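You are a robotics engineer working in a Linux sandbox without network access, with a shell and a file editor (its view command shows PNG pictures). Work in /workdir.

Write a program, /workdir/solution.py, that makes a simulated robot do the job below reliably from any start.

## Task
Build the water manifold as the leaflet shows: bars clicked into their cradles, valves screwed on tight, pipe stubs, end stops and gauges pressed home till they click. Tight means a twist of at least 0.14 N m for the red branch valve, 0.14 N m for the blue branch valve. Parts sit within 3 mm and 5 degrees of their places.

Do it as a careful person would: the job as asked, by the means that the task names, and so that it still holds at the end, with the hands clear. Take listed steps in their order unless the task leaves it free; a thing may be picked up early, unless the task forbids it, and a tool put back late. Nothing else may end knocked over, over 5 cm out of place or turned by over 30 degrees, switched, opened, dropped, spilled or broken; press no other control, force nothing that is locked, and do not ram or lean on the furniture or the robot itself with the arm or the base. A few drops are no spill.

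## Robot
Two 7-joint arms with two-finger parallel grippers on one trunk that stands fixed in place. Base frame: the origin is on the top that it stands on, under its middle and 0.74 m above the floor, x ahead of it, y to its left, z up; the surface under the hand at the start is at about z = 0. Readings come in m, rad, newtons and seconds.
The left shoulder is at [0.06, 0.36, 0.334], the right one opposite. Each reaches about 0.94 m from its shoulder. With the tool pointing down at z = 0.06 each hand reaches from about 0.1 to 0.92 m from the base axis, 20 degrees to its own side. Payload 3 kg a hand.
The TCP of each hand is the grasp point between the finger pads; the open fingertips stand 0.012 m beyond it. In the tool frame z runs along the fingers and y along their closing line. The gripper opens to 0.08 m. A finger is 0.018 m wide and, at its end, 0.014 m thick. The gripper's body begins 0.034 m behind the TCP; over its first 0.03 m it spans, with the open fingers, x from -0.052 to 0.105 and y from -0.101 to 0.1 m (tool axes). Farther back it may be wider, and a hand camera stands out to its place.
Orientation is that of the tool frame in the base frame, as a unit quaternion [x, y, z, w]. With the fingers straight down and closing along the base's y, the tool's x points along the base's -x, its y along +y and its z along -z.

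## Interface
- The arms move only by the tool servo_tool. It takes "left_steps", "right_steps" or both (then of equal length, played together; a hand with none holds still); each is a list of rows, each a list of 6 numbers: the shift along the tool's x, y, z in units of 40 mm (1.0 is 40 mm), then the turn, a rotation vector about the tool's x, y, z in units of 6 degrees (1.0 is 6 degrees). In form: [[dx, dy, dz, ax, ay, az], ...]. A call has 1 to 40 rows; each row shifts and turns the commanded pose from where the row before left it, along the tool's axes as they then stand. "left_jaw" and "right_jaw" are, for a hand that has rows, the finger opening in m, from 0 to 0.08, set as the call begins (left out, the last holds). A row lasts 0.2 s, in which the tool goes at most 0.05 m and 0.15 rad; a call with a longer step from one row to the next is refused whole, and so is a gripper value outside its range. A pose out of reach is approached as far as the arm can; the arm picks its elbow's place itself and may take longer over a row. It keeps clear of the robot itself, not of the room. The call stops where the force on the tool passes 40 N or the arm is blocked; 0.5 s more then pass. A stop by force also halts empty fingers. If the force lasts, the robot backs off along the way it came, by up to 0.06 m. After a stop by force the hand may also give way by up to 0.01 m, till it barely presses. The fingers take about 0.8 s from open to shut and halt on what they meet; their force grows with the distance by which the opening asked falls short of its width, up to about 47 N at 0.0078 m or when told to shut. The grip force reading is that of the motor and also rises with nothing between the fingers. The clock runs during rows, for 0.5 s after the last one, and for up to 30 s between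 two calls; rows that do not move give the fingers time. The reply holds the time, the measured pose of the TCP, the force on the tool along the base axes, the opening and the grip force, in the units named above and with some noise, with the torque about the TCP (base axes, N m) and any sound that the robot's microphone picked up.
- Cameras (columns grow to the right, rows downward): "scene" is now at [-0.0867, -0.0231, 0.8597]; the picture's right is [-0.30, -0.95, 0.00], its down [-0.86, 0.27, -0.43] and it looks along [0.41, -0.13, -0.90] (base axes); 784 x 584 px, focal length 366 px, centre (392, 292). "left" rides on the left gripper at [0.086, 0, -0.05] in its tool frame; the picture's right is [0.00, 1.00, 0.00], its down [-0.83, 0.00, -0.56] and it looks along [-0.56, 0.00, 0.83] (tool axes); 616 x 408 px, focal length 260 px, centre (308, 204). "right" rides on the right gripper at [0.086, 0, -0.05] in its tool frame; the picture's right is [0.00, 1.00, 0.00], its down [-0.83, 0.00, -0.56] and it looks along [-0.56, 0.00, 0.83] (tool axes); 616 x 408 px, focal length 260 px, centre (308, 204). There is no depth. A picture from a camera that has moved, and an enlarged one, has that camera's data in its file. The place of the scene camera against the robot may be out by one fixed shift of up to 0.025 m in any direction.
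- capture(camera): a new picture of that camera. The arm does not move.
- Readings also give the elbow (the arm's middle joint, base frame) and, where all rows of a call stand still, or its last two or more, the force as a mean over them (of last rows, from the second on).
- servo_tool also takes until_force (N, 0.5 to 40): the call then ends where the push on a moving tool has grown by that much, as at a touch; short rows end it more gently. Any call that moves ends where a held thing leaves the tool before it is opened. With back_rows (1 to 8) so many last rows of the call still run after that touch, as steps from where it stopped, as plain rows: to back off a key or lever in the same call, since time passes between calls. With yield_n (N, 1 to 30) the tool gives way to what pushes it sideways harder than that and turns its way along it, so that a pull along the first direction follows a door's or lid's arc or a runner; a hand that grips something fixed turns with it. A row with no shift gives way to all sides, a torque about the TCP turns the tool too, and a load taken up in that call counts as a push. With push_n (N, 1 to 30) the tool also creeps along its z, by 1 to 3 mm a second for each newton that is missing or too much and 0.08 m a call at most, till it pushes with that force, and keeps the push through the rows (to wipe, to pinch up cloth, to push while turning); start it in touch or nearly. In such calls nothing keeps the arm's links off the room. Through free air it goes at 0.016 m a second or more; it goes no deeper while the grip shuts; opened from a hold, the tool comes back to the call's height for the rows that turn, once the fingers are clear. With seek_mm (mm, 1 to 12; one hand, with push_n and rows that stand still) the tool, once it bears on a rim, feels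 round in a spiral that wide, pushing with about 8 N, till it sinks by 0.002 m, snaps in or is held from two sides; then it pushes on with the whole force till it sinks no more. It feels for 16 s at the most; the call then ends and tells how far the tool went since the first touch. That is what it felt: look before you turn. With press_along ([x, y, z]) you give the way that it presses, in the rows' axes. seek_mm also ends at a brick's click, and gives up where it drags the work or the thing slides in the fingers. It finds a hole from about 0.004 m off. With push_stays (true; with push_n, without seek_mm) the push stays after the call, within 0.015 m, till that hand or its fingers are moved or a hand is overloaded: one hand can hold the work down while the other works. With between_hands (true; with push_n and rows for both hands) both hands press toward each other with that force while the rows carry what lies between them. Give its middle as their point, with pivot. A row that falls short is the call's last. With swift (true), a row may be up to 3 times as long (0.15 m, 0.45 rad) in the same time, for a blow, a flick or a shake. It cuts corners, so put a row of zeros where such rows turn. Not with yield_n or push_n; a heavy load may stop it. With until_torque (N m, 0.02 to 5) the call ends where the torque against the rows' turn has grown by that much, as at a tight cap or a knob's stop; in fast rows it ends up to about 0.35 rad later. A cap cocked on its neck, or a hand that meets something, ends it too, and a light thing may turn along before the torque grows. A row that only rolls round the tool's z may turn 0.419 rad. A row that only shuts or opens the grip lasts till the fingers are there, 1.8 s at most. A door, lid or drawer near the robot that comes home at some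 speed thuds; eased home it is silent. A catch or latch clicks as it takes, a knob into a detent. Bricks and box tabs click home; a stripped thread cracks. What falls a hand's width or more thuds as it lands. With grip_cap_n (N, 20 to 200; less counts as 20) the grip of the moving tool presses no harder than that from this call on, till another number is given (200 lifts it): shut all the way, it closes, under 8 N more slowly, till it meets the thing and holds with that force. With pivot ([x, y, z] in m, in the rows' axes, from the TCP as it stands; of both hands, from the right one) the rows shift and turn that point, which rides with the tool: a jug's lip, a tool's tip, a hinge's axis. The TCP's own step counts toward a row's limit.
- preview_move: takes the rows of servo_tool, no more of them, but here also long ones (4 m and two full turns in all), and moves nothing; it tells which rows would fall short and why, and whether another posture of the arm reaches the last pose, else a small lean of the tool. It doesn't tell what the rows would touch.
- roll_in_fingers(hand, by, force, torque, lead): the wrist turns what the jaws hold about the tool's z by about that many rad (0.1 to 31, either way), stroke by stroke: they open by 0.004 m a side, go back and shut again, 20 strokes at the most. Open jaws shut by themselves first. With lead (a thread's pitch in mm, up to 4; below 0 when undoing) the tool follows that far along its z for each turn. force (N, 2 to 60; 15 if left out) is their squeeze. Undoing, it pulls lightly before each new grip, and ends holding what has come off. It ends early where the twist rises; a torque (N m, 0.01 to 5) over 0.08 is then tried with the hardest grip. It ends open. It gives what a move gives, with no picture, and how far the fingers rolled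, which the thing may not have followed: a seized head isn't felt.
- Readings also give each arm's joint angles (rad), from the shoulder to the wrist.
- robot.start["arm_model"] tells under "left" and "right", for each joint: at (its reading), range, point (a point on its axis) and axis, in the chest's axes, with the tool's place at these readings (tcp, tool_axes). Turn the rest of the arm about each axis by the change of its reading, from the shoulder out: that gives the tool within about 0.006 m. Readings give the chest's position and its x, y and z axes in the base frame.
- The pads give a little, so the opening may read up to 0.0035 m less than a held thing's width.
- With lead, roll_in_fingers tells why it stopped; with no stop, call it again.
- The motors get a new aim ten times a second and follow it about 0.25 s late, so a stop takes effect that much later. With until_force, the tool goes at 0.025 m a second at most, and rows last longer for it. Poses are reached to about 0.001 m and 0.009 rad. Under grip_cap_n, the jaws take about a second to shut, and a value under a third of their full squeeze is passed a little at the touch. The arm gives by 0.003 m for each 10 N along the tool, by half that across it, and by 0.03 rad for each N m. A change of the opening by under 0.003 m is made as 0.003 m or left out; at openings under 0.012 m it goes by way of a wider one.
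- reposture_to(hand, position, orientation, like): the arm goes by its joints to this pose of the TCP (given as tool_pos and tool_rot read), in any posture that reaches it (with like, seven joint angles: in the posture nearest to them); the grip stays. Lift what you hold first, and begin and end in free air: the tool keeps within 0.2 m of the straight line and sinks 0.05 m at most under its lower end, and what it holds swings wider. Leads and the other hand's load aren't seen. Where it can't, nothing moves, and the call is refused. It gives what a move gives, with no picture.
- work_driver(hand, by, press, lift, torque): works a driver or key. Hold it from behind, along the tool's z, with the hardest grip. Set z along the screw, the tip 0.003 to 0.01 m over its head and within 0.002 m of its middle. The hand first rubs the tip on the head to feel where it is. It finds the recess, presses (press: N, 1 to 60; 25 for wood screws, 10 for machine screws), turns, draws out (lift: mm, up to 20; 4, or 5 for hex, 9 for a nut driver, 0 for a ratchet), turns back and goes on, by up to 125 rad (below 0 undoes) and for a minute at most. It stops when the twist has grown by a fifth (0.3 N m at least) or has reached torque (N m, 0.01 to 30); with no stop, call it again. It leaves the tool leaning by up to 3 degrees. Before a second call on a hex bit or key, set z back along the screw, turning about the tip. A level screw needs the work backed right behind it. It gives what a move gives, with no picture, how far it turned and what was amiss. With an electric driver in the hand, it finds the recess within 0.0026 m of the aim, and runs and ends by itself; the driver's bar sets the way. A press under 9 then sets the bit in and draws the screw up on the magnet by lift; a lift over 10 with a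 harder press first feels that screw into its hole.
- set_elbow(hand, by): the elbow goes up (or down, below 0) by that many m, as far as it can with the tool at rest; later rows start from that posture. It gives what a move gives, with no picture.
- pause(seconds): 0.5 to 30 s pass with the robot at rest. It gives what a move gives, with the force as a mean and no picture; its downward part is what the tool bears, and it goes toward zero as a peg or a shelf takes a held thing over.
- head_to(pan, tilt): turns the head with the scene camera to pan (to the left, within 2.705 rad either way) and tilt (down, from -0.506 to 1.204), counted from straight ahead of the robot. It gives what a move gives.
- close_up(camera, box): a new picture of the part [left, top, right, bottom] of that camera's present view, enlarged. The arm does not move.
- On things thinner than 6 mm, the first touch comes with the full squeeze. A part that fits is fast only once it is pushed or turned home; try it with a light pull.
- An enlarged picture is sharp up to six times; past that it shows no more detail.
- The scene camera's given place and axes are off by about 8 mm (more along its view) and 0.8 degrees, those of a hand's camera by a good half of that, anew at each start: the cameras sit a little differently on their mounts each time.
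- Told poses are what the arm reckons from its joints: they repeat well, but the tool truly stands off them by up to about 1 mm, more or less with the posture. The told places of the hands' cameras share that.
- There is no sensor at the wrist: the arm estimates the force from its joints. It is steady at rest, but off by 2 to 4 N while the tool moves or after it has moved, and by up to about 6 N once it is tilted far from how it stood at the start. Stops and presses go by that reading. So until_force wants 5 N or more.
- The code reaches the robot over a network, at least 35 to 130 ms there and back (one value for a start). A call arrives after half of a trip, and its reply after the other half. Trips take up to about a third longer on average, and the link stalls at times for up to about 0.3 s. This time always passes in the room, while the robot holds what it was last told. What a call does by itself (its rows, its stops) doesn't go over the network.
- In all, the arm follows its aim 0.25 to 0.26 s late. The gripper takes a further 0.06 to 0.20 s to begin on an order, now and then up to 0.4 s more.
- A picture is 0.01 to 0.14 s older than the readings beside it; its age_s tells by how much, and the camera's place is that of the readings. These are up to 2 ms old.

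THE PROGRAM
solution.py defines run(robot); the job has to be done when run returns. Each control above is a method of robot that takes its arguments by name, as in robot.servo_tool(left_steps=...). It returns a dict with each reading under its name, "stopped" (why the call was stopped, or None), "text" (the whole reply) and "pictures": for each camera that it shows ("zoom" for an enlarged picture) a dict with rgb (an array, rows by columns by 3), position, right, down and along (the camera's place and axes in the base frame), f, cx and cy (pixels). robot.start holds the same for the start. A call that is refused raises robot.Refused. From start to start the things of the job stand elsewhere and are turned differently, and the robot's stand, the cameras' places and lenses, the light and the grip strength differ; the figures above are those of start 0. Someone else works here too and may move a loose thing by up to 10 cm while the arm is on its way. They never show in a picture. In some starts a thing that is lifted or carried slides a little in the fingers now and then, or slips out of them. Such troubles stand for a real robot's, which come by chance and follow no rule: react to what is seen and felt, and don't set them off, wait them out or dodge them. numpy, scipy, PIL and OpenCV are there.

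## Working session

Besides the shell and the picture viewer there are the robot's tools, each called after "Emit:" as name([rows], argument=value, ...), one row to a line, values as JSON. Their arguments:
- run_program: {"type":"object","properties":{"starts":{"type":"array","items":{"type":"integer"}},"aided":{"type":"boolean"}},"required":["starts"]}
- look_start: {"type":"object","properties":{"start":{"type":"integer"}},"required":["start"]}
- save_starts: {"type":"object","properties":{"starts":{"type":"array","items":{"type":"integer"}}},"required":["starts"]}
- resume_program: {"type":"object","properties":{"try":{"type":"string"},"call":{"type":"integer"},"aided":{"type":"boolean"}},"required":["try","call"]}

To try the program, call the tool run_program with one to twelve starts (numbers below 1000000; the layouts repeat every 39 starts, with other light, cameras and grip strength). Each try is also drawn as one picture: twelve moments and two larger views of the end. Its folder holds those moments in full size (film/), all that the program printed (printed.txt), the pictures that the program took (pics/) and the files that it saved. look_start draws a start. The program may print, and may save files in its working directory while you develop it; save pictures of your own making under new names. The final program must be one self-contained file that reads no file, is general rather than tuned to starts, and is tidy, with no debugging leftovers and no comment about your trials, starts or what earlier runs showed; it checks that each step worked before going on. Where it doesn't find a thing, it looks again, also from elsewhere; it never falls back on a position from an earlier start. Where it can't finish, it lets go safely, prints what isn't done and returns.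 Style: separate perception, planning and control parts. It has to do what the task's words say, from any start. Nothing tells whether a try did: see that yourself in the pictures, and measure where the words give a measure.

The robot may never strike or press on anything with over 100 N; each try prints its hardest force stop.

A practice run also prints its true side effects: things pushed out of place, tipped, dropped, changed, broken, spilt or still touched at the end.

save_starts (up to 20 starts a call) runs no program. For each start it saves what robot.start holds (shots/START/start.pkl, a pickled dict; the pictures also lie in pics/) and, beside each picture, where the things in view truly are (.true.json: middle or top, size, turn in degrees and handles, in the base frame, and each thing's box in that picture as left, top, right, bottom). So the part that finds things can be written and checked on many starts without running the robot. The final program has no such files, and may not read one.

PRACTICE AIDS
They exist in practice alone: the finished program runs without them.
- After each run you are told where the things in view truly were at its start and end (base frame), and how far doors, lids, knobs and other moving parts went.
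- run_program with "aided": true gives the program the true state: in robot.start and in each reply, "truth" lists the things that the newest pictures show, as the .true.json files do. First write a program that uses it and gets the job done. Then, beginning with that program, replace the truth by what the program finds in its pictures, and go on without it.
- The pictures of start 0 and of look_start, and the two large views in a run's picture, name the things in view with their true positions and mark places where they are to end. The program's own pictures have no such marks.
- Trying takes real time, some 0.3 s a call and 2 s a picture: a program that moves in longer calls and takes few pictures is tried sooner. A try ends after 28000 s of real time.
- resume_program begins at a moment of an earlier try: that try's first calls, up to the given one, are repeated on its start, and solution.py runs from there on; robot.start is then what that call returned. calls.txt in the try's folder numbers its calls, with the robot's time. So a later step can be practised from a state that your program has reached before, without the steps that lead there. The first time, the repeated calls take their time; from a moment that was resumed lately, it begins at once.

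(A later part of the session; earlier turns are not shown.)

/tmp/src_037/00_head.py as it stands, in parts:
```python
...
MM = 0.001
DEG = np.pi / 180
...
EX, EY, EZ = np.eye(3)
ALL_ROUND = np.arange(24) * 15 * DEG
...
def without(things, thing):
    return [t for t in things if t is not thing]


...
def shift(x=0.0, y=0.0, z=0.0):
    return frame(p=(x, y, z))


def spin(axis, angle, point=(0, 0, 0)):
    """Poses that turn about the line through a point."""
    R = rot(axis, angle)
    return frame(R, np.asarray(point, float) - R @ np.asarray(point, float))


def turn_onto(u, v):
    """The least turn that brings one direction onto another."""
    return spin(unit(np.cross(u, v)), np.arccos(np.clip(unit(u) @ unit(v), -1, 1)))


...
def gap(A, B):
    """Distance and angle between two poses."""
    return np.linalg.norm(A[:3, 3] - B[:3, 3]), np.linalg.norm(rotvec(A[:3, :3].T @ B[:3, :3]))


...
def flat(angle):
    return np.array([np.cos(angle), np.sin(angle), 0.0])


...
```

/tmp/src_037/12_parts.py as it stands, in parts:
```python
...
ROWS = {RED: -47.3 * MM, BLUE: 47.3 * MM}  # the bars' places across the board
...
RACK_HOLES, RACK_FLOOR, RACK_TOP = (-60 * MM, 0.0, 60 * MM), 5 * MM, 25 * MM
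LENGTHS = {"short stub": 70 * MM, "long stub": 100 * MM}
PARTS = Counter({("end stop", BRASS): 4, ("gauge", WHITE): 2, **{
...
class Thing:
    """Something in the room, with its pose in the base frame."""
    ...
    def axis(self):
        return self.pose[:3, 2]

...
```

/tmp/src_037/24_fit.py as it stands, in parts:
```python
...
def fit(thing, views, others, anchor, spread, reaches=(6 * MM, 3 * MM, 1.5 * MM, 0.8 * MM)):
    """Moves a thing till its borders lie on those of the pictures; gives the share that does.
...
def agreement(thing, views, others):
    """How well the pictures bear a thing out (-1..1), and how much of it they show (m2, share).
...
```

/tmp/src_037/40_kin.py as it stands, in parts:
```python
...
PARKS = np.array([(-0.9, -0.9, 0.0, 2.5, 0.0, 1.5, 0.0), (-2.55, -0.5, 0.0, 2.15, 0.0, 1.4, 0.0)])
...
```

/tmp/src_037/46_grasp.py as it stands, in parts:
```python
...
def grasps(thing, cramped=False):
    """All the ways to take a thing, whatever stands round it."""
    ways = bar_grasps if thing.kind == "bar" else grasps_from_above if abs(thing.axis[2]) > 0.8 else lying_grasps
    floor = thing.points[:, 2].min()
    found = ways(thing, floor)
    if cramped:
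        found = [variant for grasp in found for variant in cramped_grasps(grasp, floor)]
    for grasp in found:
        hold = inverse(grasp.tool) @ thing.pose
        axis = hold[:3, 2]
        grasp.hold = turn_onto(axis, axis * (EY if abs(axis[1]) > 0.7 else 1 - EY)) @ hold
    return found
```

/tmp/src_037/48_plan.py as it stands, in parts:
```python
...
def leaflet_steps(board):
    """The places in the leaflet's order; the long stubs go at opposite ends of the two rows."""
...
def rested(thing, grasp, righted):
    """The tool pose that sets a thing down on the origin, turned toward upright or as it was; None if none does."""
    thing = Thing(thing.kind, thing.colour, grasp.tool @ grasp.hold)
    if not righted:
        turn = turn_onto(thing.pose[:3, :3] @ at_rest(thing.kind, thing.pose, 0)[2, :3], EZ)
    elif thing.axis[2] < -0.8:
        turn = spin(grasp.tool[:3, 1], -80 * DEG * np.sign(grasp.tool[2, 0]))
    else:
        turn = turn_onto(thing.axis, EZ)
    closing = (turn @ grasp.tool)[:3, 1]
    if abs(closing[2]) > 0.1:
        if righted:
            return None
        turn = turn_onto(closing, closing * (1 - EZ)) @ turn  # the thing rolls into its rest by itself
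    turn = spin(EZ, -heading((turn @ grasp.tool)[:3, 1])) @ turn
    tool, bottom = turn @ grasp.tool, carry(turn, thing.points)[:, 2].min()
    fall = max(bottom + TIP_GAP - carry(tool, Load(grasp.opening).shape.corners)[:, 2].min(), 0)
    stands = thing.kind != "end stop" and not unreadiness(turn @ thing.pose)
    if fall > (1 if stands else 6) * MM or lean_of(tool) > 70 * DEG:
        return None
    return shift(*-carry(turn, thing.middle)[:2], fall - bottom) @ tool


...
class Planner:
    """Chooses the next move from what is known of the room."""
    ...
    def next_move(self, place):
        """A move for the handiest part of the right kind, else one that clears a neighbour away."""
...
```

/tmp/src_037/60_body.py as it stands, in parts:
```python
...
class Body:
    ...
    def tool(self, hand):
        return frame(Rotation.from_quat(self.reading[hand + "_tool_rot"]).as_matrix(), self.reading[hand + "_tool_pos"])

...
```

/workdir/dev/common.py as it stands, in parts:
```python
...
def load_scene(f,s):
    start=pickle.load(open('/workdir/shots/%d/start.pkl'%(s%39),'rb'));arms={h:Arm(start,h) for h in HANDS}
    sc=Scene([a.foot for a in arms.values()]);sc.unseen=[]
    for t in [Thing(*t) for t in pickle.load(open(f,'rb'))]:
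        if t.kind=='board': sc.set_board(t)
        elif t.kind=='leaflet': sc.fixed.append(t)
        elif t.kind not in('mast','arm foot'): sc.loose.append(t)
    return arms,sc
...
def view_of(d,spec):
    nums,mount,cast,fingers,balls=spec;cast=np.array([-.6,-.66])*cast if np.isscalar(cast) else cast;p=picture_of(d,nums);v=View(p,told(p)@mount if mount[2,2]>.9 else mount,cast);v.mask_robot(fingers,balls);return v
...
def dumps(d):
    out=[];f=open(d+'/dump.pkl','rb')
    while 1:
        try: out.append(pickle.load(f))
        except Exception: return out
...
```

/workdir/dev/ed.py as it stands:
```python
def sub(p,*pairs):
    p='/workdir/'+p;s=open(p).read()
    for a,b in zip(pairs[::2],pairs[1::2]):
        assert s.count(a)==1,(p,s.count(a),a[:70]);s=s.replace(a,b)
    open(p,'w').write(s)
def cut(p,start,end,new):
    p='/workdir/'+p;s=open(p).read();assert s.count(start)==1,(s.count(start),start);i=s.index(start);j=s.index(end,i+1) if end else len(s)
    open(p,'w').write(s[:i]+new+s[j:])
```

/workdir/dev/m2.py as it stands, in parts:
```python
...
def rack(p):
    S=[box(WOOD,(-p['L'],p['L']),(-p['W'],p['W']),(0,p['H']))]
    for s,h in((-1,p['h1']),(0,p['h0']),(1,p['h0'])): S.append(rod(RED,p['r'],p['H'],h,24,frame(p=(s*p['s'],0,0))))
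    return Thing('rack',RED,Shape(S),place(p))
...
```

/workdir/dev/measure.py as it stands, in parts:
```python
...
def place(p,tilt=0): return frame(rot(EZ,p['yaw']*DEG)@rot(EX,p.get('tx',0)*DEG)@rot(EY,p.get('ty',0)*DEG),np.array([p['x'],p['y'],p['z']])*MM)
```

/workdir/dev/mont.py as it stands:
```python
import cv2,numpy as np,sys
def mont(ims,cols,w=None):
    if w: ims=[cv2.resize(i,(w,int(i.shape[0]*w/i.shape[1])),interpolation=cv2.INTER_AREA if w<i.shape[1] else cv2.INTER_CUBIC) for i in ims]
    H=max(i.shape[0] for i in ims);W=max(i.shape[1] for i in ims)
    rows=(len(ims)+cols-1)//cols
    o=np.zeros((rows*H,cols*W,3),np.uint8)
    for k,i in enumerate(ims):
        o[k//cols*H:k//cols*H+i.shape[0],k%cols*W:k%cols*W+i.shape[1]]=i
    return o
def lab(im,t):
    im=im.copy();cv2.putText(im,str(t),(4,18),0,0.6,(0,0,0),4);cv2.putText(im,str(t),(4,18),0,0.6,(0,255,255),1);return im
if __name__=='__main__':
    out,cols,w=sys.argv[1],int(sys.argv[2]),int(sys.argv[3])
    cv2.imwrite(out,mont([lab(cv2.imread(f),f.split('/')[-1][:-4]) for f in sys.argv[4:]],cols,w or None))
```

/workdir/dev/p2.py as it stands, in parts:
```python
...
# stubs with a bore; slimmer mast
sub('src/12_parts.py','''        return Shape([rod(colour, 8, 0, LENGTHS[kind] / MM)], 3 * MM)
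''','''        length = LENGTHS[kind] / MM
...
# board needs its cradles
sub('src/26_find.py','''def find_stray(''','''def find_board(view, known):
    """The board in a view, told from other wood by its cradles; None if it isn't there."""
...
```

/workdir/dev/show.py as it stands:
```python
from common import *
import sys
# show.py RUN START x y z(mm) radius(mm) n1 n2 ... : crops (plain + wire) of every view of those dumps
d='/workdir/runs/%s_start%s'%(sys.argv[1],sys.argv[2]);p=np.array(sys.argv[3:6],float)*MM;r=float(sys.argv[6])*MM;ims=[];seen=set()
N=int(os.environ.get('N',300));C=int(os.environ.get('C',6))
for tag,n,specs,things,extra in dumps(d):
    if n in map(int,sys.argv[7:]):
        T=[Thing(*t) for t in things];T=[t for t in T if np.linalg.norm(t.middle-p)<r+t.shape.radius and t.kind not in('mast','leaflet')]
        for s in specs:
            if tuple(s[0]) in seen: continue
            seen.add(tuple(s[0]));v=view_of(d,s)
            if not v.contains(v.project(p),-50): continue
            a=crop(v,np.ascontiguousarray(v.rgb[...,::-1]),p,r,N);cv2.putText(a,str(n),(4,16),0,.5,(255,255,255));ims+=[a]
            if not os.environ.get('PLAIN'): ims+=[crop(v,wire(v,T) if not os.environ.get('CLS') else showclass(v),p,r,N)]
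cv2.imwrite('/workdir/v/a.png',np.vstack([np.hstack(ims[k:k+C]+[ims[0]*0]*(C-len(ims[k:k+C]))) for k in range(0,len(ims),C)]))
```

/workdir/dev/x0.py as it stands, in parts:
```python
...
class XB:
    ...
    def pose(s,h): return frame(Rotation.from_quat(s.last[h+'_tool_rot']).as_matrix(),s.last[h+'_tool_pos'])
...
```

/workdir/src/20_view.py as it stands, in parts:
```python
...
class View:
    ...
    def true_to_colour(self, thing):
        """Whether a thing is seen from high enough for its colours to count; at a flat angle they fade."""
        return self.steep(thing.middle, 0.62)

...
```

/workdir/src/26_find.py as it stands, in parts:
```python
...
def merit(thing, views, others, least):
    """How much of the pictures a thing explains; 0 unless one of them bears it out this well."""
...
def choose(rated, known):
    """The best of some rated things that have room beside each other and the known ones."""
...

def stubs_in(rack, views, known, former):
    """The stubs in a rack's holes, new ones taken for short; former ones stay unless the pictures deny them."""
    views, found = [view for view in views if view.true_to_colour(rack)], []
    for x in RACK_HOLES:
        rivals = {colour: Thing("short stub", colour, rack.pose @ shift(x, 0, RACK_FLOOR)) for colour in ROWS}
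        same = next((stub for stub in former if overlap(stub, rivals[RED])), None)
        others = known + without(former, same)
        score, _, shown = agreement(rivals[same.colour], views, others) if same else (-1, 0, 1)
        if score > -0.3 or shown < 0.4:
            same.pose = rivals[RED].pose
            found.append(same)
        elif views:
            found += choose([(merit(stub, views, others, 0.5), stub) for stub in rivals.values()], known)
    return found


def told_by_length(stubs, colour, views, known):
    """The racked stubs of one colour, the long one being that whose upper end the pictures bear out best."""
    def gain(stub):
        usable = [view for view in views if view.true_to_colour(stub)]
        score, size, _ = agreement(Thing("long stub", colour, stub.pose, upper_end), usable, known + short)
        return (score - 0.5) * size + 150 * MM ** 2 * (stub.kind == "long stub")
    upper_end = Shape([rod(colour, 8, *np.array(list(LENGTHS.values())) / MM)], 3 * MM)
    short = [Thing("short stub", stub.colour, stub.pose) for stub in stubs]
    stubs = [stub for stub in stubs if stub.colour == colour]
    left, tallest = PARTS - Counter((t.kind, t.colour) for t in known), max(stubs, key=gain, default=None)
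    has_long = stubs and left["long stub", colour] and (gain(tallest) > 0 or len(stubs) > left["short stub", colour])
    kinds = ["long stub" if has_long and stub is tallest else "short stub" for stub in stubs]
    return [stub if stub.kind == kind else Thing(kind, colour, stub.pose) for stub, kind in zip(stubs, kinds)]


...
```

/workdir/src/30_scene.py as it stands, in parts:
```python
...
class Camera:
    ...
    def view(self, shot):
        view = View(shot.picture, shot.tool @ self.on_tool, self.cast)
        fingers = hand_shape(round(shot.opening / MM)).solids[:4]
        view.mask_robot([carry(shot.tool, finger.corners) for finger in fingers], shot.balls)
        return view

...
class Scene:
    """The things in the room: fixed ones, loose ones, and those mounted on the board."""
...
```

View /workdir/v/a.png

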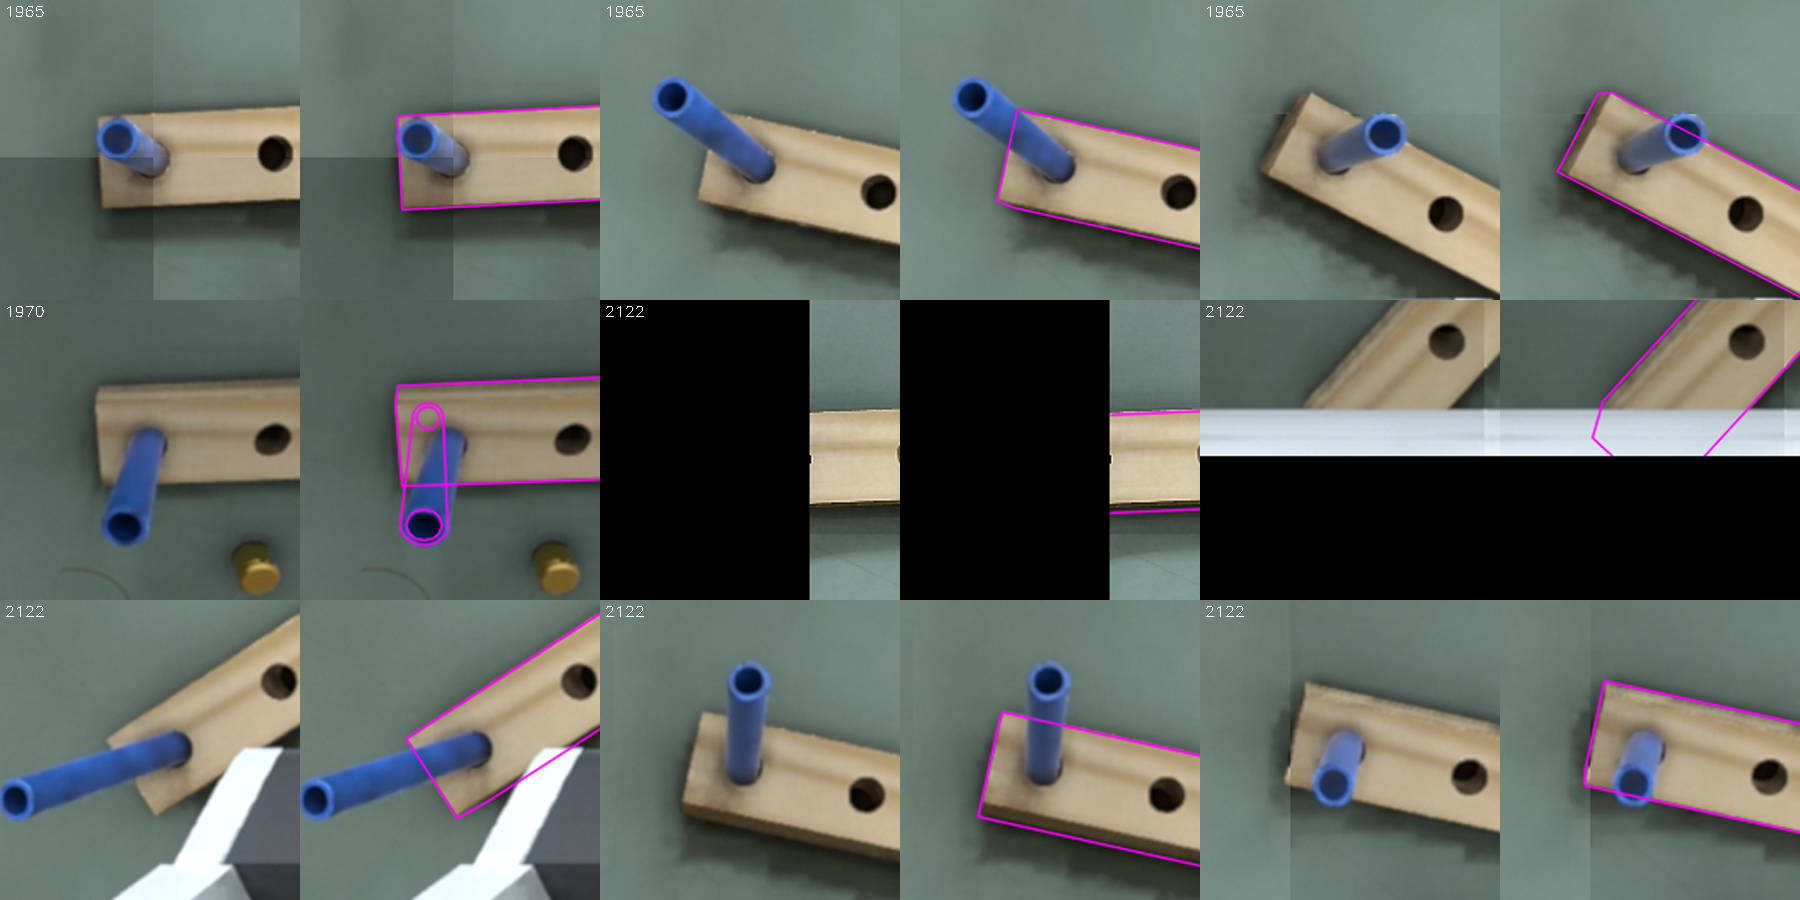

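```bash
cd /workdir && cat dev/t_plan.py dev/t_why.py; cat src/42_room.py src/44_station.py
```

```text
from common import *
def scene_of(s):
    fs=sorted(glob.glob('/workdir/runs/03[3-9]_start%d/scene.pkl'%s)+glob.glob('/workdir/runs/0[4-9]?_start%d/scene.pkl'%s))
    return load_scene(fs[-1] if fs else '/workdir/v/scene%d.pkl'%s,s)
def dry(arms,sc,only=None):
    post={h:PARKED for h in HANDS};P=Planner(arms,sc,post.get);out=[]
    places=leaflet_steps(sc.board)
    for t in list(P.hemmed_in(places)):
        m=P.first_of([(t,None,1)]);out.append('HEM %s %s'%(t,m and round(m.cost)))
        if m: m.thing.pose=m.target
    for place in places:
        if only and place.part.kind not in only: continue
        for k in range(6):
            t0=time.time();m=P.next_move(place);dt=time.time()-t0
            if m is None: out.append('FAIL '+str(place.part));sc.mounted.append(place.part);break
            if m.cost>12 or dt>8 or m.way=='slide' or m.grasp.slack<.012 or os.environ.get('V'):
              out.append('%s%s%s %d>%d c%.0f%s'%(m.pick.hand[0].upper(),{RED:'r',BLUE:'b'}.get(m.thing.colour,''),m.thing.kind[:2],round(lean_of(m.pick.tool)/DEG)*np.sign(m.pick.tool[2,0]),round(lean_of(m.drop.tool)/DEG)*np.sign(m.drop.tool[2,0]),m.cost,' t%.0f'%dt if dt>8 else '')+{'mount':'','carry':'~','slide':' SLIDE'}[m.way]+' CRAMP'*(m.grasp.slack<.012))
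            post[m.pick.hand]=m.drop.posture;post[other(m.pick.hand)]=PARKED
            if m.way=='mount': sc.loose.remove(m.thing);sc.mounted.append(place.part);break
            m.thing.pose=at_rest(m.thing.kind,m.target,BOARD_TOP*sc.on_board(Thing(m.thing.kind,m.thing.colour,m.target)))
        else: out.append('LOOP '+str(place.part));sc.mounted.append(place.part)
        if place.part.kind=='valve':
            r=P.turning_station(carry(place.part.pose,Screwer.HEIGHT*EZ),Screwer.OPENING)
            if r is None or r[2]-r[1]<2.2: out.append('TURN %s %s'%(place.part.middle[:2],r and (r[0].hand,round((r[2]-r[1])/DEG))))
        elif not P.pressing_station(place.part): out.append('NOPRESS %s'%place.part)
    return out
if __name__=='__main__':
  for s in map(int,sys.argv[1:]):
    t0=time.time();out=dry(*scene_of(s),only=os.environ.get('ONLY','').split(',') if 'ONLY' in os.environ else None);print(s,round(time.time()-t0),' | '.join(out),flush=True)
from common import *
def why(P,v,things,least=-8):
  foot=Thing('round foot',ANY,frame(p=P.arms['right'].foot),ROUND_FOOT);foot2=Thing('round foot L',ANY,frame(p=P.arms['left'].foot),ROUND_FOOT)
  for g in grasps(v):
    load=Load(g.opening);worst=[]
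    for t in things+[v,foot,foot2]:
        d=[load.shape.distance(carry(inverse(raised(g.tool,z)),t.points)).min()*1e3 for z in (0,.02,.04,.06,.08)]
        if min(d)<3: worst.append((str(t),np.round(d).astype(int).tolist()))
    if min([9]+[min(w[1]) for w in worst])<least: continue
    s='w%d lean %d yaw %d at %.0f'%(g.width*1e3,lean_of(g.tool)/DEG*np.sign(g.tool[2,0]),heading(-g.tool[:3,0])/DEG,carry(inverse(v.pose),g.tool[:3,3])[2]*1e3)
    out=[]
    for h in HANDS:
        room=P.room(h,things+[v]);arm=room.arm;T=g.tool[None]
        i,q=arm.postures(T);q=q[arm.margin(q)>.03]
        if not len(q): out.append('no ik');continue
        out.append('%s %.0f'%(h[0],np.min([room.link_clearance(arm.follow(q,np.repeat(raised(T,z),len(q),0))[0],load) for z in (0,.03,.07)],0).max()*1e3))
    print(s,*out,worst)
if __name__=='__main__':
    s=int(sys.argv[2]);arms,sc=load_scene(sys.argv[1],s);P=Planner(arms,sc,lambda h:PARKS[0])
    v=min(sc.loose,key=lambda t:np.linalg.norm(t.middle[:2]-np.array(list(map(float,sys.argv[3:5])))/1e3));print(v,v.middle,v.axis,v.pose[:3,0],sc.board.pose[:2,3])
    why(P,v,without(sc.things,v),float(sys.argv[5]) if len(sys.argv)>5 else -8)


# ======================================================================================
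# Planning: free ways for an arm
# ======================================================================================

AMPLE = 30 * MM  # more clearance than this is not worked out
LINK_MARGIN = 12 * MM  # the links keep this much farther off than the hand
SELF_MARGIN = 22 * MM  # the robot keeps this far from itself
ROUND_FOOT = Shape([rod(ANY, 99, 0, 250)], 8 * MM)  # and lets no hand this near to an arm's foot


@dataclass
class Load:
    """What a hand is like on a way: its opening, and the thing in it with its pose in the tool's frame."""
    opening: float
    thing: Thing = None
    hold: np.ndarray = None

    def shape(self):
        return hand_shape(round(self.opening / MM))

    def points(self):
        points = self.thing.shape.points
        return carry(self.hold, points[::1 + len(points) // 300])


def apart(links, tools, load, theirs):
    """Room that an arm's links, hand and load have from other balls of the robot, less the margins."""
    spans = np.linalg.norm(links[:, :, None, :3] - theirs[:, None, :, :3], axis=-1)
    free = (spans - links[:, :, None, 3] - theirs[:, None, :, 3]).min((1, 2)) - SELF_MARGIN
    middles = ((theirs[..., :3] - tools[:, None, :3, 3]) @ tools[:, :3, :3]).reshape(-1, 3)
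    distance = load.shape.distance(middles) - SELF_MARGIN
    if load.thing:
        distance = np.minimum(distance, load.thing.shape.distance(carry(inverse(load.hold), middles)) - LINK_MARGIN)
    return np.minimum(free, (distance.reshape(len(tools), -1) - theirs[..., 3]).min(1))


class Room:
    """What one arm has to keep clear of; the other arm may stand in any of several postures."""

    def __init__(self, arm, things, other_balls, bench):
        self.arm, self.other_balls, self.bench = arm, other_balls, bench
        self.points = np.concatenate([t.points for t in things])
        self.tree = KDTree(self.points)
        self.hand_points = np.concatenate([self.points] + [ROUND_FOOT.points + arm.foot * (1, side, 1) for side in (1, -1)])

    def hand_clearance(self, tools, load):
        """Room between the hand and the things, and between the hand and the bench, for each pose."""
        corners = carry(tools, load.shape.corners)
        low, high = corners.min(1) - AMPLE, corners.max(1) + AMPLE
        points = self.hand_points[((self.hand_points > low.min(0)) & (self.hand_points < high.max(0))).all(1)]
        free = np.full(len(tools), AMPLE)
        for k, T in enumerate(tools):
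            near = points[((points > low[k]) & (points < high[k])).all(1)]
            near = (near - T[:3, 3]) @ T[:3, :3]
            near = near[(np.abs(near - load.shape.middle) < np.ptp(load.shape.corners, axis=0) / 2 + AMPLE).all(1)]
            if len(near):
                free[k] = min(AMPLE, load.shape.distance(near).min())
        return free, corners[..., 2].min(1)

    def nearest(self, points, limit=AMPLE):
        return np.minimum(self.tree.query(points, distance_upper_bound=limit)[0], limit)

    def link_clearance(self, q, load):
        """Room round the links, and between the hand and the robot, less the margins."""
        balls, tools = self.arm.balls(q), self.arm.tool_pose(q)
        links = balls[:, :-len(HAND_BALLS)]
        far = links[:, self.arm.ball_links[:links.shape[1]] >= 2]
        free = (self.nearest(far[..., :3], 0.11) - far[..., 3]).min(1)
        (_, y0), (x1, y1) = self.bench
        outer = balls[:, self.arm.ball_links >= 2]
        x, y, z, r = np.moveaxis(outer, -1, 0)
        beside = np.maximum(np.minimum(y1 + 0.1 - y, y - y0 + 0.1), np.minimum(z - 0.35, y - y0 + 0.33))
        free = np.minimum.reduce([free, (np.minimum(x1 + 0.02 - x, beside) - r).min(1), (far[..., 2] - far[..., 3]).min(1)])
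        from_other = np.full(len(q), -np.inf)
        for theirs in self.other_balls:
            near = from_other < AMPLE
            if near.any():
                from_other[near] = np.maximum(from_other[near], apart(links[near], tools[near], load, theirs[None]))
        from_trunk = apart(links[:, len(ARM_BALLS) - 6:], tools, load, balls[:, self.arm.ball_links <= 1])
        return np.minimum.reduce([free - LINK_MARGIN, from_other, from_trunk])

    def clearance(self, q, load):
        tools = self.arm.tool_pose(q)
        free = [*self.hand_clearance(tools, load), self.link_clearance(q, load)]
        if load.thing:
            points = carry(tools, load.points)
            free += [self.nearest(points).min(1) - 2 * MM, points[..., 2].min(1)]
        return np.minimum.reduce(free)


class Router:
    """Finds a way in joint space that keeps well clear, save near its two ends."""
    WANTED = 24 * MM

    def __init__(self, room, load, start, goal):
        self.room, self.arm, self.load, self.start, self.goal = room, room.arm, load, start, goal
        ends = np.array([start, goal])
        self.end_tools = self.arm.tool_pose(ends)
        self.end_free = room.clearance(ends, load) - 2 * MM
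        self.most_tilt = max(np.arccos(-self.end_tools[:, 2, 2].clip(-1, 1)).max() + 0.3, 1.2)
        self.known = {}

    def steps(self, a, b):
        n = int(np.abs(b - a) @ (0.7, 0.7, 0.5, 0.5, 0.25, 0.25, 0.13) / 0.016) + 2
        return a + np.linspace(0, 1, n)[:, None] * (b - a)

    def free(self, a, b):
        key = a.tobytes() + b.tobytes()
            q = self.steps(a, b)
            self.known[key] = self.all_free(q[len(q) // 2 % 5::5]) and self.all_free(q)

    def all_free(self, q):
        tools = self.arm.tool_pose(q)
        from_ends = np.linalg.norm(tools[:, None, :3, 3] - self.end_tools[:, :3, 3], axis=-1)
        wanted = np.minimum((self.end_free + 0.15 * np.maximum(from_ends - 0.05, 0)).min(1), self.WANTED)
        if self.load.thing:
            over_bench = within(tools[:, :3, 3], self.room.bench)
            if not over_bench.all() or np.arccos(-tools[:, 2, 2].clip(-1, 1)).max() > self.most_tilt:
                return False
        return bool((self.room.clearance(q, self.load) >= wanted).all())

    def ladder(self, q):
        """A posture, and the same with the tool raised ever higher."""
        rungs, tool = [q], self.arm.tool_pose(q)
        for height in (0.04, 0.08, 0.13, 0.19, 0.26):
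            rungs.append(self.arm.follow(rungs[-1][None], raised(tool, height)[None])[0][0])
            if not self.free(rungs[-2], rungs[-1]):
                return rungs[:-1]
        return rungs

    def route(self):
        """Postures from the start to the goal, or None."""
        if self.free(self.start, self.goal):
            return [self.start, self.goal]
        up, down = self.ladder(self.start), self.ladder(self.goal)
        pairs = sorted(itertools.product(range(len(up)), range(len(down))), key=lambda p: sum(p) + max(p))
        for i, j in pairs:
            if self.free(up[i], down[j]):
                return self.shorten(up[:i + 1] + down[j::-1])
        for i, j in pairs[::3]:
            middle = (up[i] + down[j]) / 2
            for q2, q4 in ((0.0, 2.3), (-0.4, 2.3), (-0.6, 2.0)):
                via = np.array([middle[0], q2, 0, q4, 0, np.pi - q4 - q2, middle[6]])
                if self.free(up[i], via) and self.free(via, down[j]):
                    return self.shorten(up[:i + 1] + [via] + down[j::-1])
        return self.grow(up, down)

    def grow(self, up, down):
        """Grows a random tree from each end till the two meet."""
        random = np.random.default_rng(0)
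        trees = [[ladder[:k + 1] for k in range(len(ladder))] for ladder in (up, down)]
        for k in range(500):
            ours, theirs = trees[k % 2], trees[1 - k % 2]
            share = random.random(7)
            aim = share * self.start + (1 - share) * self.goal + random.normal(0, 0.6, 7)
            aim = aim.clip(self.arm.low + 0.05, self.arm.high - 0.05)
            path = min(ours, key=lambda p: np.linalg.norm(p[-1] - aim))
            q = path[-1] + (aim - path[-1]) * min(1, random.uniform(0.2, 1) / np.linalg.norm(aim - path[-1]))
            if self.free(path[-1], q):
                ours.append(path + [q])
                other = min(theirs, key=lambda p: np.linalg.norm(p[-1] - q))
                if self.free(q, other[-1]):
                    whole = ours[-1] + other[::-1]
                    return self.shorten(whole[::-1] if k % 2 else whole)
        return None

    def shorten(self, path):
        short, k = [path[0]], 0
        while k < len(path) - 1:
            k = next(j for j in range(len(path) - 1, k, -1) if j == k + 1 or self.free(path[k], path[j]))
            short.append(path[k])
        return short


# ======================================================================================
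# Planning: where a hand can work
# ======================================================================================

@dataclass
class Station:
    """A tool pose to work at, the posture there, and the one from which the hand comes straight down."""
    hand: str
    tool: np.ndarray
    lift: float
    low: np.ndarray
    posture: np.ndarray
    cost: float

    @property
    def hover(self):
        return raised(self.tool, self.lift)


def crowding(room, tools, load, lift, least=1.4 * MM):
    """What it costs to bring the hand down to these poses past the things; inf where it can't."""
    cost = np.zeros(len(tools))
    for height in np.r_[0, np.arange(0.02, lift + 0.019, 0.02)]:
        ok = np.flatnonzero(np.isfinite(cost))
        if len(ok):
            free, over_bench = room.hand_clearance(raised(tools[ok], height), load)
            tight = np.where((free > least) & (over_bench > 1.2 * MM), 5 * np.exp(-(free - 2 * MM) / (4 * MM)), np.inf)
            cost[ok] = np.maximum(cost[ok], tight)
    return cost


def stations(room, tools, load, lift, now):
    """The best station for each tool pose, or None; `now` is the arm's present posture."""
    arm, best = room.arm, [None] * len(tools)
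    costs = crowding(room, tools, load, lift)
    usable = np.flatnonzero(np.isfinite(costs))
    if not len(usable):
        return best
    index, q = arm.postures(tools[usable])
    keep = arm.margin(q) > 0.03
    index, q = usable[index[keep]], q[keep]
    travel = 0.03 * ((q - now) ** 2 @ (2, 2, 2, 1, 1, 1, 0.3))
    order = np.lexsort((arm.strain(q) + travel, index))
    index, q, travel = index[order], q[order], travel[order]
    rank = np.arange(len(index)) - np.searchsorted(index, index)
    for first, last in ((0, 2), (2, 8), (8, 32)):
        chosen = np.flatnonzero((rank >= first) & (rank < last) & np.array([b is None for b in best])[index])
        posture, worst = q[chosen], np.zeros(len(chosen))
        for height in np.linspace(0, lift, int(lift / 0.03) + 2):
            if not len(chosen):
                break
            posture, reached = arm.follow(posture, raised(tools[index[chosen]], height))
            free = room.link_clearance(posture, load)
            worst = np.maximum(worst, arm.strain(posture) + 3 * np.exp(-np.maximum(free, 0) / (10 * MM)))
            ok = reached & (arm.margin(posture) > 0.02) & (free > 0)
            chosen, posture, worst = chosen[ok], posture[ok], worst[ok]
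        for k, low, high, cost in zip(index[chosen], q[chosen], posture, worst + travel[chosen] + costs[index[chosen]]):
            if best[k] is None or cost < best[k].cost:
                best[k] = Station(arm.hand, tools[k], lift, low, high, cost)
    return best


def cheapest(options):
    return min((o for o in options if o is not None), key=lambda o: o.cost, default=None)
```

```bash
cd /workdir && python3 dev/show.py 037 43 383 44 12 45 2537 2548 2613
```

```text
(no output)
```

View /workdir/v/a.png

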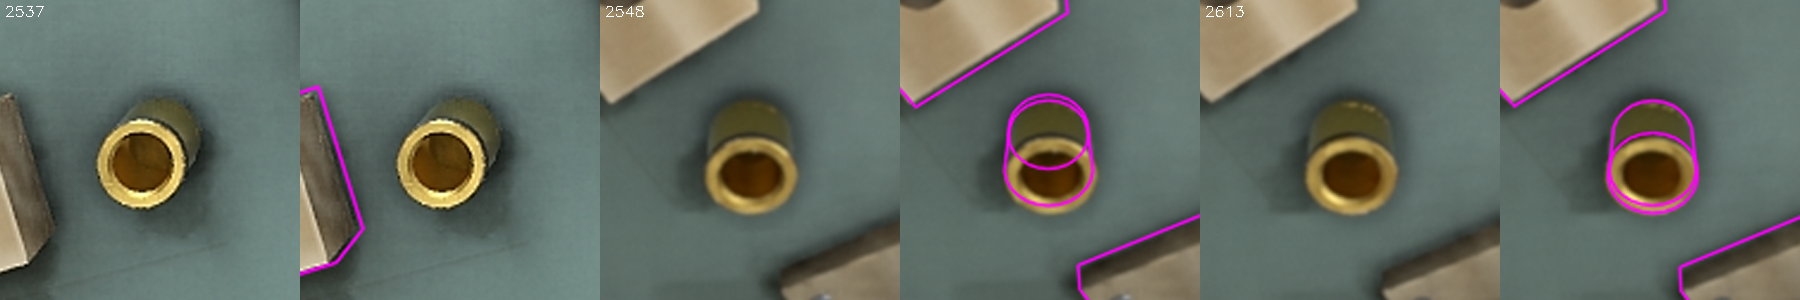

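```bash
cd /workdir && cat >> dev/common.py <<'E'
def mid_scene(things,s):
    """A scene from dumped things; those at their places count as mounted."""
    pickle.dump(things,open('/tmp/_s%d.pkl'%os.getpid(),'wb'));arms,sc=load_scene('/tmp/_s%d.pkl'%os.getpid(),s);places=leaflet_steps(sc.board)
    for p in places:
        t=next((t for t in sc.loose if t.kind==p.part.kind and np.allclose(t.pose,p.part.pose,atol=1e-6)),None)
        if t: sc.loose.remove(t);sc.mounted.append(p.part);p.done=True
    return arms,sc,places
E
cat > dev/t_slow.py <<'E'
from common import *
import cProfile,pstats
arms,sc,places=mid_scene(pickle.load(open('/workdir/runs/037_start43/scene_last.pkl','rb')),43)
P=Planner(arms,sc,lambda h:PARKS[0]);place=next(p for p in places if not p.done);print(place.part,place.part.middle,[(str(t),t.middle,t.axis) for t in sc.loose])
old=Planner.plan;T0=time.time()
def plan(s,thing,place,others,spare,patience=None,cramped=False):
    t=time.time();r=old(s,thing,place,others,spare,patience,cramped);print('%.0f'%(time.time()-T0),'  '*(patience is not None),thing.middle,thing.axis,spare,cramped,'%.1fs'%(time.time()-t),r and (r.hand,r.way),flush=True)
    if time.time()-T0>200: raise KeyboardInterrupt
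    return r
Planner.plan=plan
pr=cProfile.Profile();pr.enable()
try: P.next_move(place)
except KeyboardInterrupt: pass
pr.disable();pstats.Stats(pr).sort_stats('cumtime').print_stats(18)
E
timeout 500 python3 dev/t_slow.py 2>&1 | cut -c1-170
```

```text
end stop [0.267 0.25  0.149] [('gauge', array([0.506, 0.299, 0.02 ]), array([0., 0., 1.])), ('gauge', array([ 0.227, -0.215,  0.02 ]), array([0., 0., 1.])), ('rack', arra
132    [ 0.54  -0.225  0.013] [-0. -0. -1.] 0 False 8.4s None
136    [ 0.52  -0.325  0.013] [-0. -0. -1.] 0 False 16.9s None
139    [ 0.54  -0.225  0.013] [-0. -0. -1.] 0 False 25.3s None
143    [ 0.52  -0.325  0.013] [-0. -0. -1.] 0 False 34.0s None
146    [ 0.54  -0.225  0.013] [ 0. -0. -1.] 0 False 42.3s None
150    [ 0.52  -0.325  0.013] [ 0. -0. -1.] 0 False 51.1s None
153    [ 0.54  -0.225  0.013] [ 0. -0. -1.] 0 False 59.3s None
157    [ 0.52  -0.325  0.013] [ 0. -0. -1.] 0 False 67.9s None
160    [ 0.54  -0.225  0.013] [ 0. -0. -1.] 0 False 76.4s None
164    [ 0.52  -0.325  0.013] [ 0. -0. -1.] 0 False 85.4s None
168    [ 0.54  -0.225  0.013] [ 0.  0. -1.] 0 False 93.6s None
171    [ 0.52  -0.325  0.013] [ 0.  0. -1.] 0 False 101.9s None
175    [ 0.54  -0.225  0.013] [ 0.  0. -1.] 0 False 109.7s None
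179    [ 0.52  -0.325  0.013] [ 0.  0. -1.] 0 False 118.3s None
182    [ 0.54  -0.225  0.013] [ 0.  0. -1.] 0 False 127.1s None
186    [ 0.52  -0.325  0.013] [ 0.  0. -1.] 0 False 136.2s None
189    [ 0.54  -0.225  0.013] [-0.  0. -1.] 0 False 144.7s None
193    [ 0.52  -0.325  0.013] [-0.  0. -1.] 0 False 153.8s None
196    [ 0.54  -0.225  0.013] [-0.  0. -1.] 0 False 162.4s None
200    [ 0.52  -0.325  0.013] [-0.  0. -1.] 0 False 171.8s None
203    [ 0.54  -0.225  0.013] [-0.  0. -1.] 0 False 180.3s None
         16583512 function calls (16535036 primitive calls) in 202.960 seconds

   Ordered by: cumulative time
   List reduced from 357 to 18 due to restriction <18>

   ncalls  tottime  percall  cumtime  percall filename:lineno(function)
        1    0.000    0.000  202.983  202.983 /workdir/src/48_plan.py:304(next_move)
        1    0.000    0.000  202.982  202.982 /workdir/src/48_plan.py:314(first_of)
    317/1    0.001    0.000  202.982  202.982 {built-in method builtins.next}
        1    0.000    0.000  202.982  202.982 /workdir/src/48_plan.py:316(<genexpr>)
     25/1    0.010    0.000  202.982  202.982 /workdir/dev/t_slow.py:6(plan)
     25/1    0.002    0.000  202.982  202.982 /workdir/src/48_plan.py:274(plan)
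     50/2    0.002    0.000  201.539  100.770 /workdir/src/48_plan.py:286(first)
    130/1    0.002    0.000  196.283  196.283 /workdir/src/48_plan.py:282(leads_on)
      200    0.015    0.000  112.199    0.561 /workdir/src/48_plan.py:222(stations)
      200    0.370    0.002  111.957    0.560 /workdir/src/44_station.py:34(stations)
74493/26734    0.088    0.000  111.501    0.004 {built-in method builtins.sorted}
      200    0.000    0.000  111.462    0.557 /workdir/src/48_plan.py:287(<genexpr>)
     3924   35.143    0.009   86.284    0.022 /workdir/src/42_room.py:50(hand_clearance)
       50    0.007    0.000   85.384    1.708 /workdir/src/48_plan.py:297(<lambda>)
       50    0.369    0.007   85.376    1.708 /workdir/src/48_plan.py:172(set_downs)
      250    0.034    0.000   75.434    0.302 /workdir/src/48_plan.py:131(moves)
      130    0.003    0.000   74.166    0.571 /workdir/src/48_plan.py:206(passable)
      130    0.011    0.000   73.426    0.565 /workdir/src/42_room.py:137(route)
```

```bash
cd /workdir && python3 - <<'E'
import sys;sys.path.insert(0,'dev')
from ed import *
sub('src/48_plan.py','-80 * DEG * np.sign(grasp.tool[2, 0]))','np.copysign(80 * DEG, -grasp.tool[2, 0]))')
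E
timeout 500 python3 dev/t_slow.py 2>&1 | cut -c1-170 | head -30
```

```text
end stop [0.267 0.25  0.149] [('gauge', array([0.506, 0.299, 0.02 ]), array([0., 0., 1.])), ('gauge', array([ 0.227, -0.215,  0.02 ]), array([0., 0., 1.])), ('rack', arra
8    [ 0.52  -0.325  0.014] [-1. -0.  0.] 0 False 1.1s ('left', 'mount')
8  [0.383 0.045 0.013] [ 0. -0. -1.] 0 False 7.9s ('right', 'carry')
         1015474 function calls (1012142 primitive calls) in 7.851 seconds

   Ordered by: cumulative time
   List reduced from 359 to 18 due to restriction <18>

   ncalls  tottime  percall  cumtime  percall filename:lineno(function)
        1    0.000    0.000    7.851    7.851 /workdir/src/48_plan.py:304(next_move)
        1    0.000    0.000    7.851    7.851 /workdir/src/48_plan.py:314(first_of)
        2    0.000    0.000    7.851    3.925 /workdir/src/48_plan.py:316(<genexpr>)
      8/1    0.000    0.000    7.851    7.851 {built-in method builtins.next}
      2/1    0.001    0.000    7.851    7.851 /workdir/dev/t_slow.py:6(plan)
      2/1    0.000    0.000    7.850    7.850 /workdir/src/48_plan.py:274(plan)
      3/2    0.000    0.000    6.360    3.180 /workdir/src/48_plan.py:286(first)
       14    0.001    0.000    5.863    0.419 /workdir/src/48_plan.py:222(stations)
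       14    0.019    0.001    5.856    0.418 /workdir/src/44_station.py:34(stations)
 4213/909    0.004    0.000    5.826    0.006 {built-in method builtins.sorted}
       13    0.000    0.000    5.825    0.448 /workdir/src/48_plan.py:287(<genexpr>)
       12    0.001    0.000    3.245    0.270 /workdir/src/48_plan.py:131(moves)
        2    0.000    0.000    3.229    1.614 /workdir/src/48_plan.py:297(<lambda>)
        2    0.011    0.006    3.228    1.614 /workdir/src/48_plan.py:172(set_downs)
      137    0.050    0.000    2.812    0.021 /workdir/src/42_room.py:67(link_clearance)
        4    0.000    0.000    2.596    0.649 /workdir/src/48_plan.py:292(<lambda>)
        4    0.002    0.001    2.596    0.649 /workdir/src/48_plan.py:143(mountings)
```

```bash
cd /workdir && python3 - <<'E'
import sys;sys.path.insert(0,'dev')
from ed import *
cut('src/26_find.py','def stubs_in(','def told_by_length(','''def in_hole(kind, colour, hole, views, others):
    """The pose of a stub in a rack's hole: upright, unless the pictures show that it leans."""
    def rated(kind, pose):
        return agreement(Thing(kind, colour, pose), views, others)[0]
    pivot, upright = hole @ shift(z=(RACK_TOP - RACK_FLOOR) / 2), rated("short stub", hole)
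    leaning = [spin(flat(way), RACK_PLAY, pivot[:3, 3]) @ hole for way in ALL_ROUND[::2]]
    if upright > 0.6 or max(rated("short stub", pose) for pose in leaning) < max(upright + 0.25, 0.4):
        return hole
    stub = Thing(kind, colour, max(leaning, key=lambda pose: rated(kind, pose)))
    fit(stub, views, others, pivot, (0, 0, 0, 0.08, 0.08, 0))
    return stub.pose


def stubs_in(rack, views, known, former):
    """The stubs in a rack's holes, new ones taken for short; former ones stay unless the pictures deny them."""
    views, found = [view for view in views if view.true_to_colour(rack)], []
    for hole in [rack.pose @ shift(x, 0, RACK_FLOOR) for x in RACK_HOLES]:
        same = next((stub for stub in former if np.linalg.norm(stub.pose[:3, 3] - hole[:3, 3]) < 25 * MM), None)
        others = known + without(former, same)
        if same:
            same.pose = in_hole(same.kind, same.colour, hole, views, others)
            score, _, shown = agreement(Thing("short stub", same.colour, same.pose), views, others)
            if score > -0.3 or shown < 0.4:
                found.append(same)
                continue
        rivals = [Thing("short stub", colour, in_hole("short stub", colour, hole, views, others)) for colour in ROWS if views]
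        found += choose([(merit(stub, views, others, 0.5), stub) for stub in rivals], known)
    return found


''')
sub('src/12_parts.py','''LENGTHS = {''','''RACK_PLAY = 9 * DEG  # how far a stub can lean in its hole
LENGTHS = {''')
sub('src/46_grasp.py','''        grasp.hold = turn_onto(axis, axis * (EY if abs(axis[1]) > 0.7 else 1 - EY)) @ hold
''','''        grasp.hold = turn_onto(axis, axis * (EY if abs(axis[1]) > 0.7 else 1 - EY)) @ hold
        grasp.cost += 12 * abs(axis[1]) * thing.racked
''')
E
cat > dev/t_upd.py <<'E'
from common import *
# t_upd.py RUN START n...: repeat Scene.update on dumps, print the loose things that change
def redo(d,rec,s):
    tag,n,specs,things,extra=rec;arms,sc,places=mid_scene(things,s);views=[view_of(d,x) for x in specs];before={t:t.pose for t in sc.loose};t0=time.time()
    (sc.update if tag=='update' else sc.add_strays)(views,*extra)
    f=lambda t:'%s %s ax %s'%(t,(t.middle*1e3).round(),t.axis.round(2))
    ch=[f(t) for t in sc.loose if t in before and (gap(t.pose,before[t])[0]>.004 or t.axis@before[t][:3,2]<.998)]
    print(d[-11:],tag,n,len(views),'%.1fs'%(time.time()-t0),'new',[f(t) for t in sc.loose if t not in before],'gone',[f(t) for t in before if t not in sc.loose],'changed',ch,flush=True)
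    return sc,views
if __name__=='__main__':
  d='/workdir/runs/%s_start%s'%(sys.argv[1],sys.argv[2])
  for rec in dumps(d):
    if rec[0]!='hold' and rec[1] in map(int,sys.argv[3:]): redo(d,rec,int(sys.argv[2]))
E
python3 - <<'E'
import sys;sys.path.insert(0,'/workdir/dev')
from common import *
print([(r[0],r[1]) for r in dumps('/workdir/runs/037_start43') if 1640<r[1]<2140 and r[0]!='hold'])
E
```

```text
[('update', 1641), ('update', 1654), ('update', 1659), ('update', 1672), ('update', 1684), ('stray', 1684), ('update', 1689), ('update', 1808), ('stray', 1808), ('update', 1813), ('update', 1864), ('update', 1905), ('update', 1935), ('update', 1953), ('update', 1965), ('stray', 1965), ('update', 1970), ('update', 1977), ('update', 1989), ('stray', 1989), ('update', 1994), ('update', 2001), ('update', 2013), ('stray', 2013), ('update', 2018), ('update', 2025), ('update', 2037), ('stray', 2037), ('update', 2042), ('update', 2049), ('update', 2061), ('stray', 2061), ('update', 2122), ('stray', 2122), ('update', 2127)]
```

```bash
cd /workdir && timeout 500 python3 dev/t_upd.py 037 43 1641 1654 1659 1672 1684 1689 1808 1813 1864 1905 1935 1953 1965 1970 1977 1994 2042 2122 2127 | cut -c1-260; python3 dev/show.py 037 43 383 -20 40 70 1672 1684 1813
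```

```text
037_start43 update 1641 1 1.1s new [] gone [] changed []
037_start43 update 1654 1 1.1s new ['blue short stub [382. -20.  40.] ax [0. 0. 1.]'] gone [] changed []
037_start43 update 1659 1 0.7s new [] gone [] changed []
037_start43 update 1672 1 1.3s new ['blue short stub [382. -19.  40.] ax [0. 0. 1.]'] gone [] changed []
037_start43 update 1684 3 3.3s new [] gone [] changed []
037_start43 stray 1684 3 1.1s new [] gone [] changed []
037_start43 update 1689 1 0.9s new ['blue short stub [381. -19.  40.] ax [-0.05  0.05  1.  ]'] gone [] changed ['blue long stub [ 389. -136.   55.] ax [0.04 0.08 1.  ]']
037_start43 update 1808 9 17.7s new ['blue short stub [382. -20.  40.] ax [0. 0. 1.]'] gone [] changed []
037_start43 stray 1808 9 0.0s new [] gone [] changed []
037_start43 update 1813 1 1.0s new [] gone [] changed ['blue long stub [ 390. -143.   55.] ax [ 0.05 -0.09  0.99]']
037_start43 update 1864 1 0.7s new [] gone [] changed []
037_start43 update 1905 1 0.6s new [] gone [] changed []
037_start43 update 1935 1 0.6s new [] gone [] changed []
037_start43 update 1953 1 1.3s new [] gone [] changed []
037_start43 update 1965 3 3.6s new [] gone [] changed []
037_start43 stray 1965 3 0.7s new ['blue long stub [ 380. -151.   55.] ax [-0.02 -0.02  1.  ]'] gone [] changed []
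037_start43 update 1970 1 0.9s new [] gone [] changed ['blue long stub [ 385. -145.   54.] ax [-0.08 -0.15  0.99]']
037_start43 update 1977 1 1.8s new [] gone [] changed []
037_start43 update 1994 1 0.7s new [] gone [] changed ['blue long stub [ 388. -139.   55.] ax [0. 0. 1.]']
037_start43 update 2042 1 0.8s new [] gone [] changed ['blue long stub [ 387. -139.   55.] ax [0. 0. 1.]']
037_start43 update 2122 9 18.1s new ['blue long stub [ 387. -140.   55.] ax [0. 0. 1.]'] gone [] changed []
037_start43 stray 2122 9 0.0s new [] gone [] changed []
037_start43 update 2127 1 0.8s new [] gone [] changed ['blue long stub [ 385. -145.   54.] ax [-0.08 -0.14  0.99]']
```

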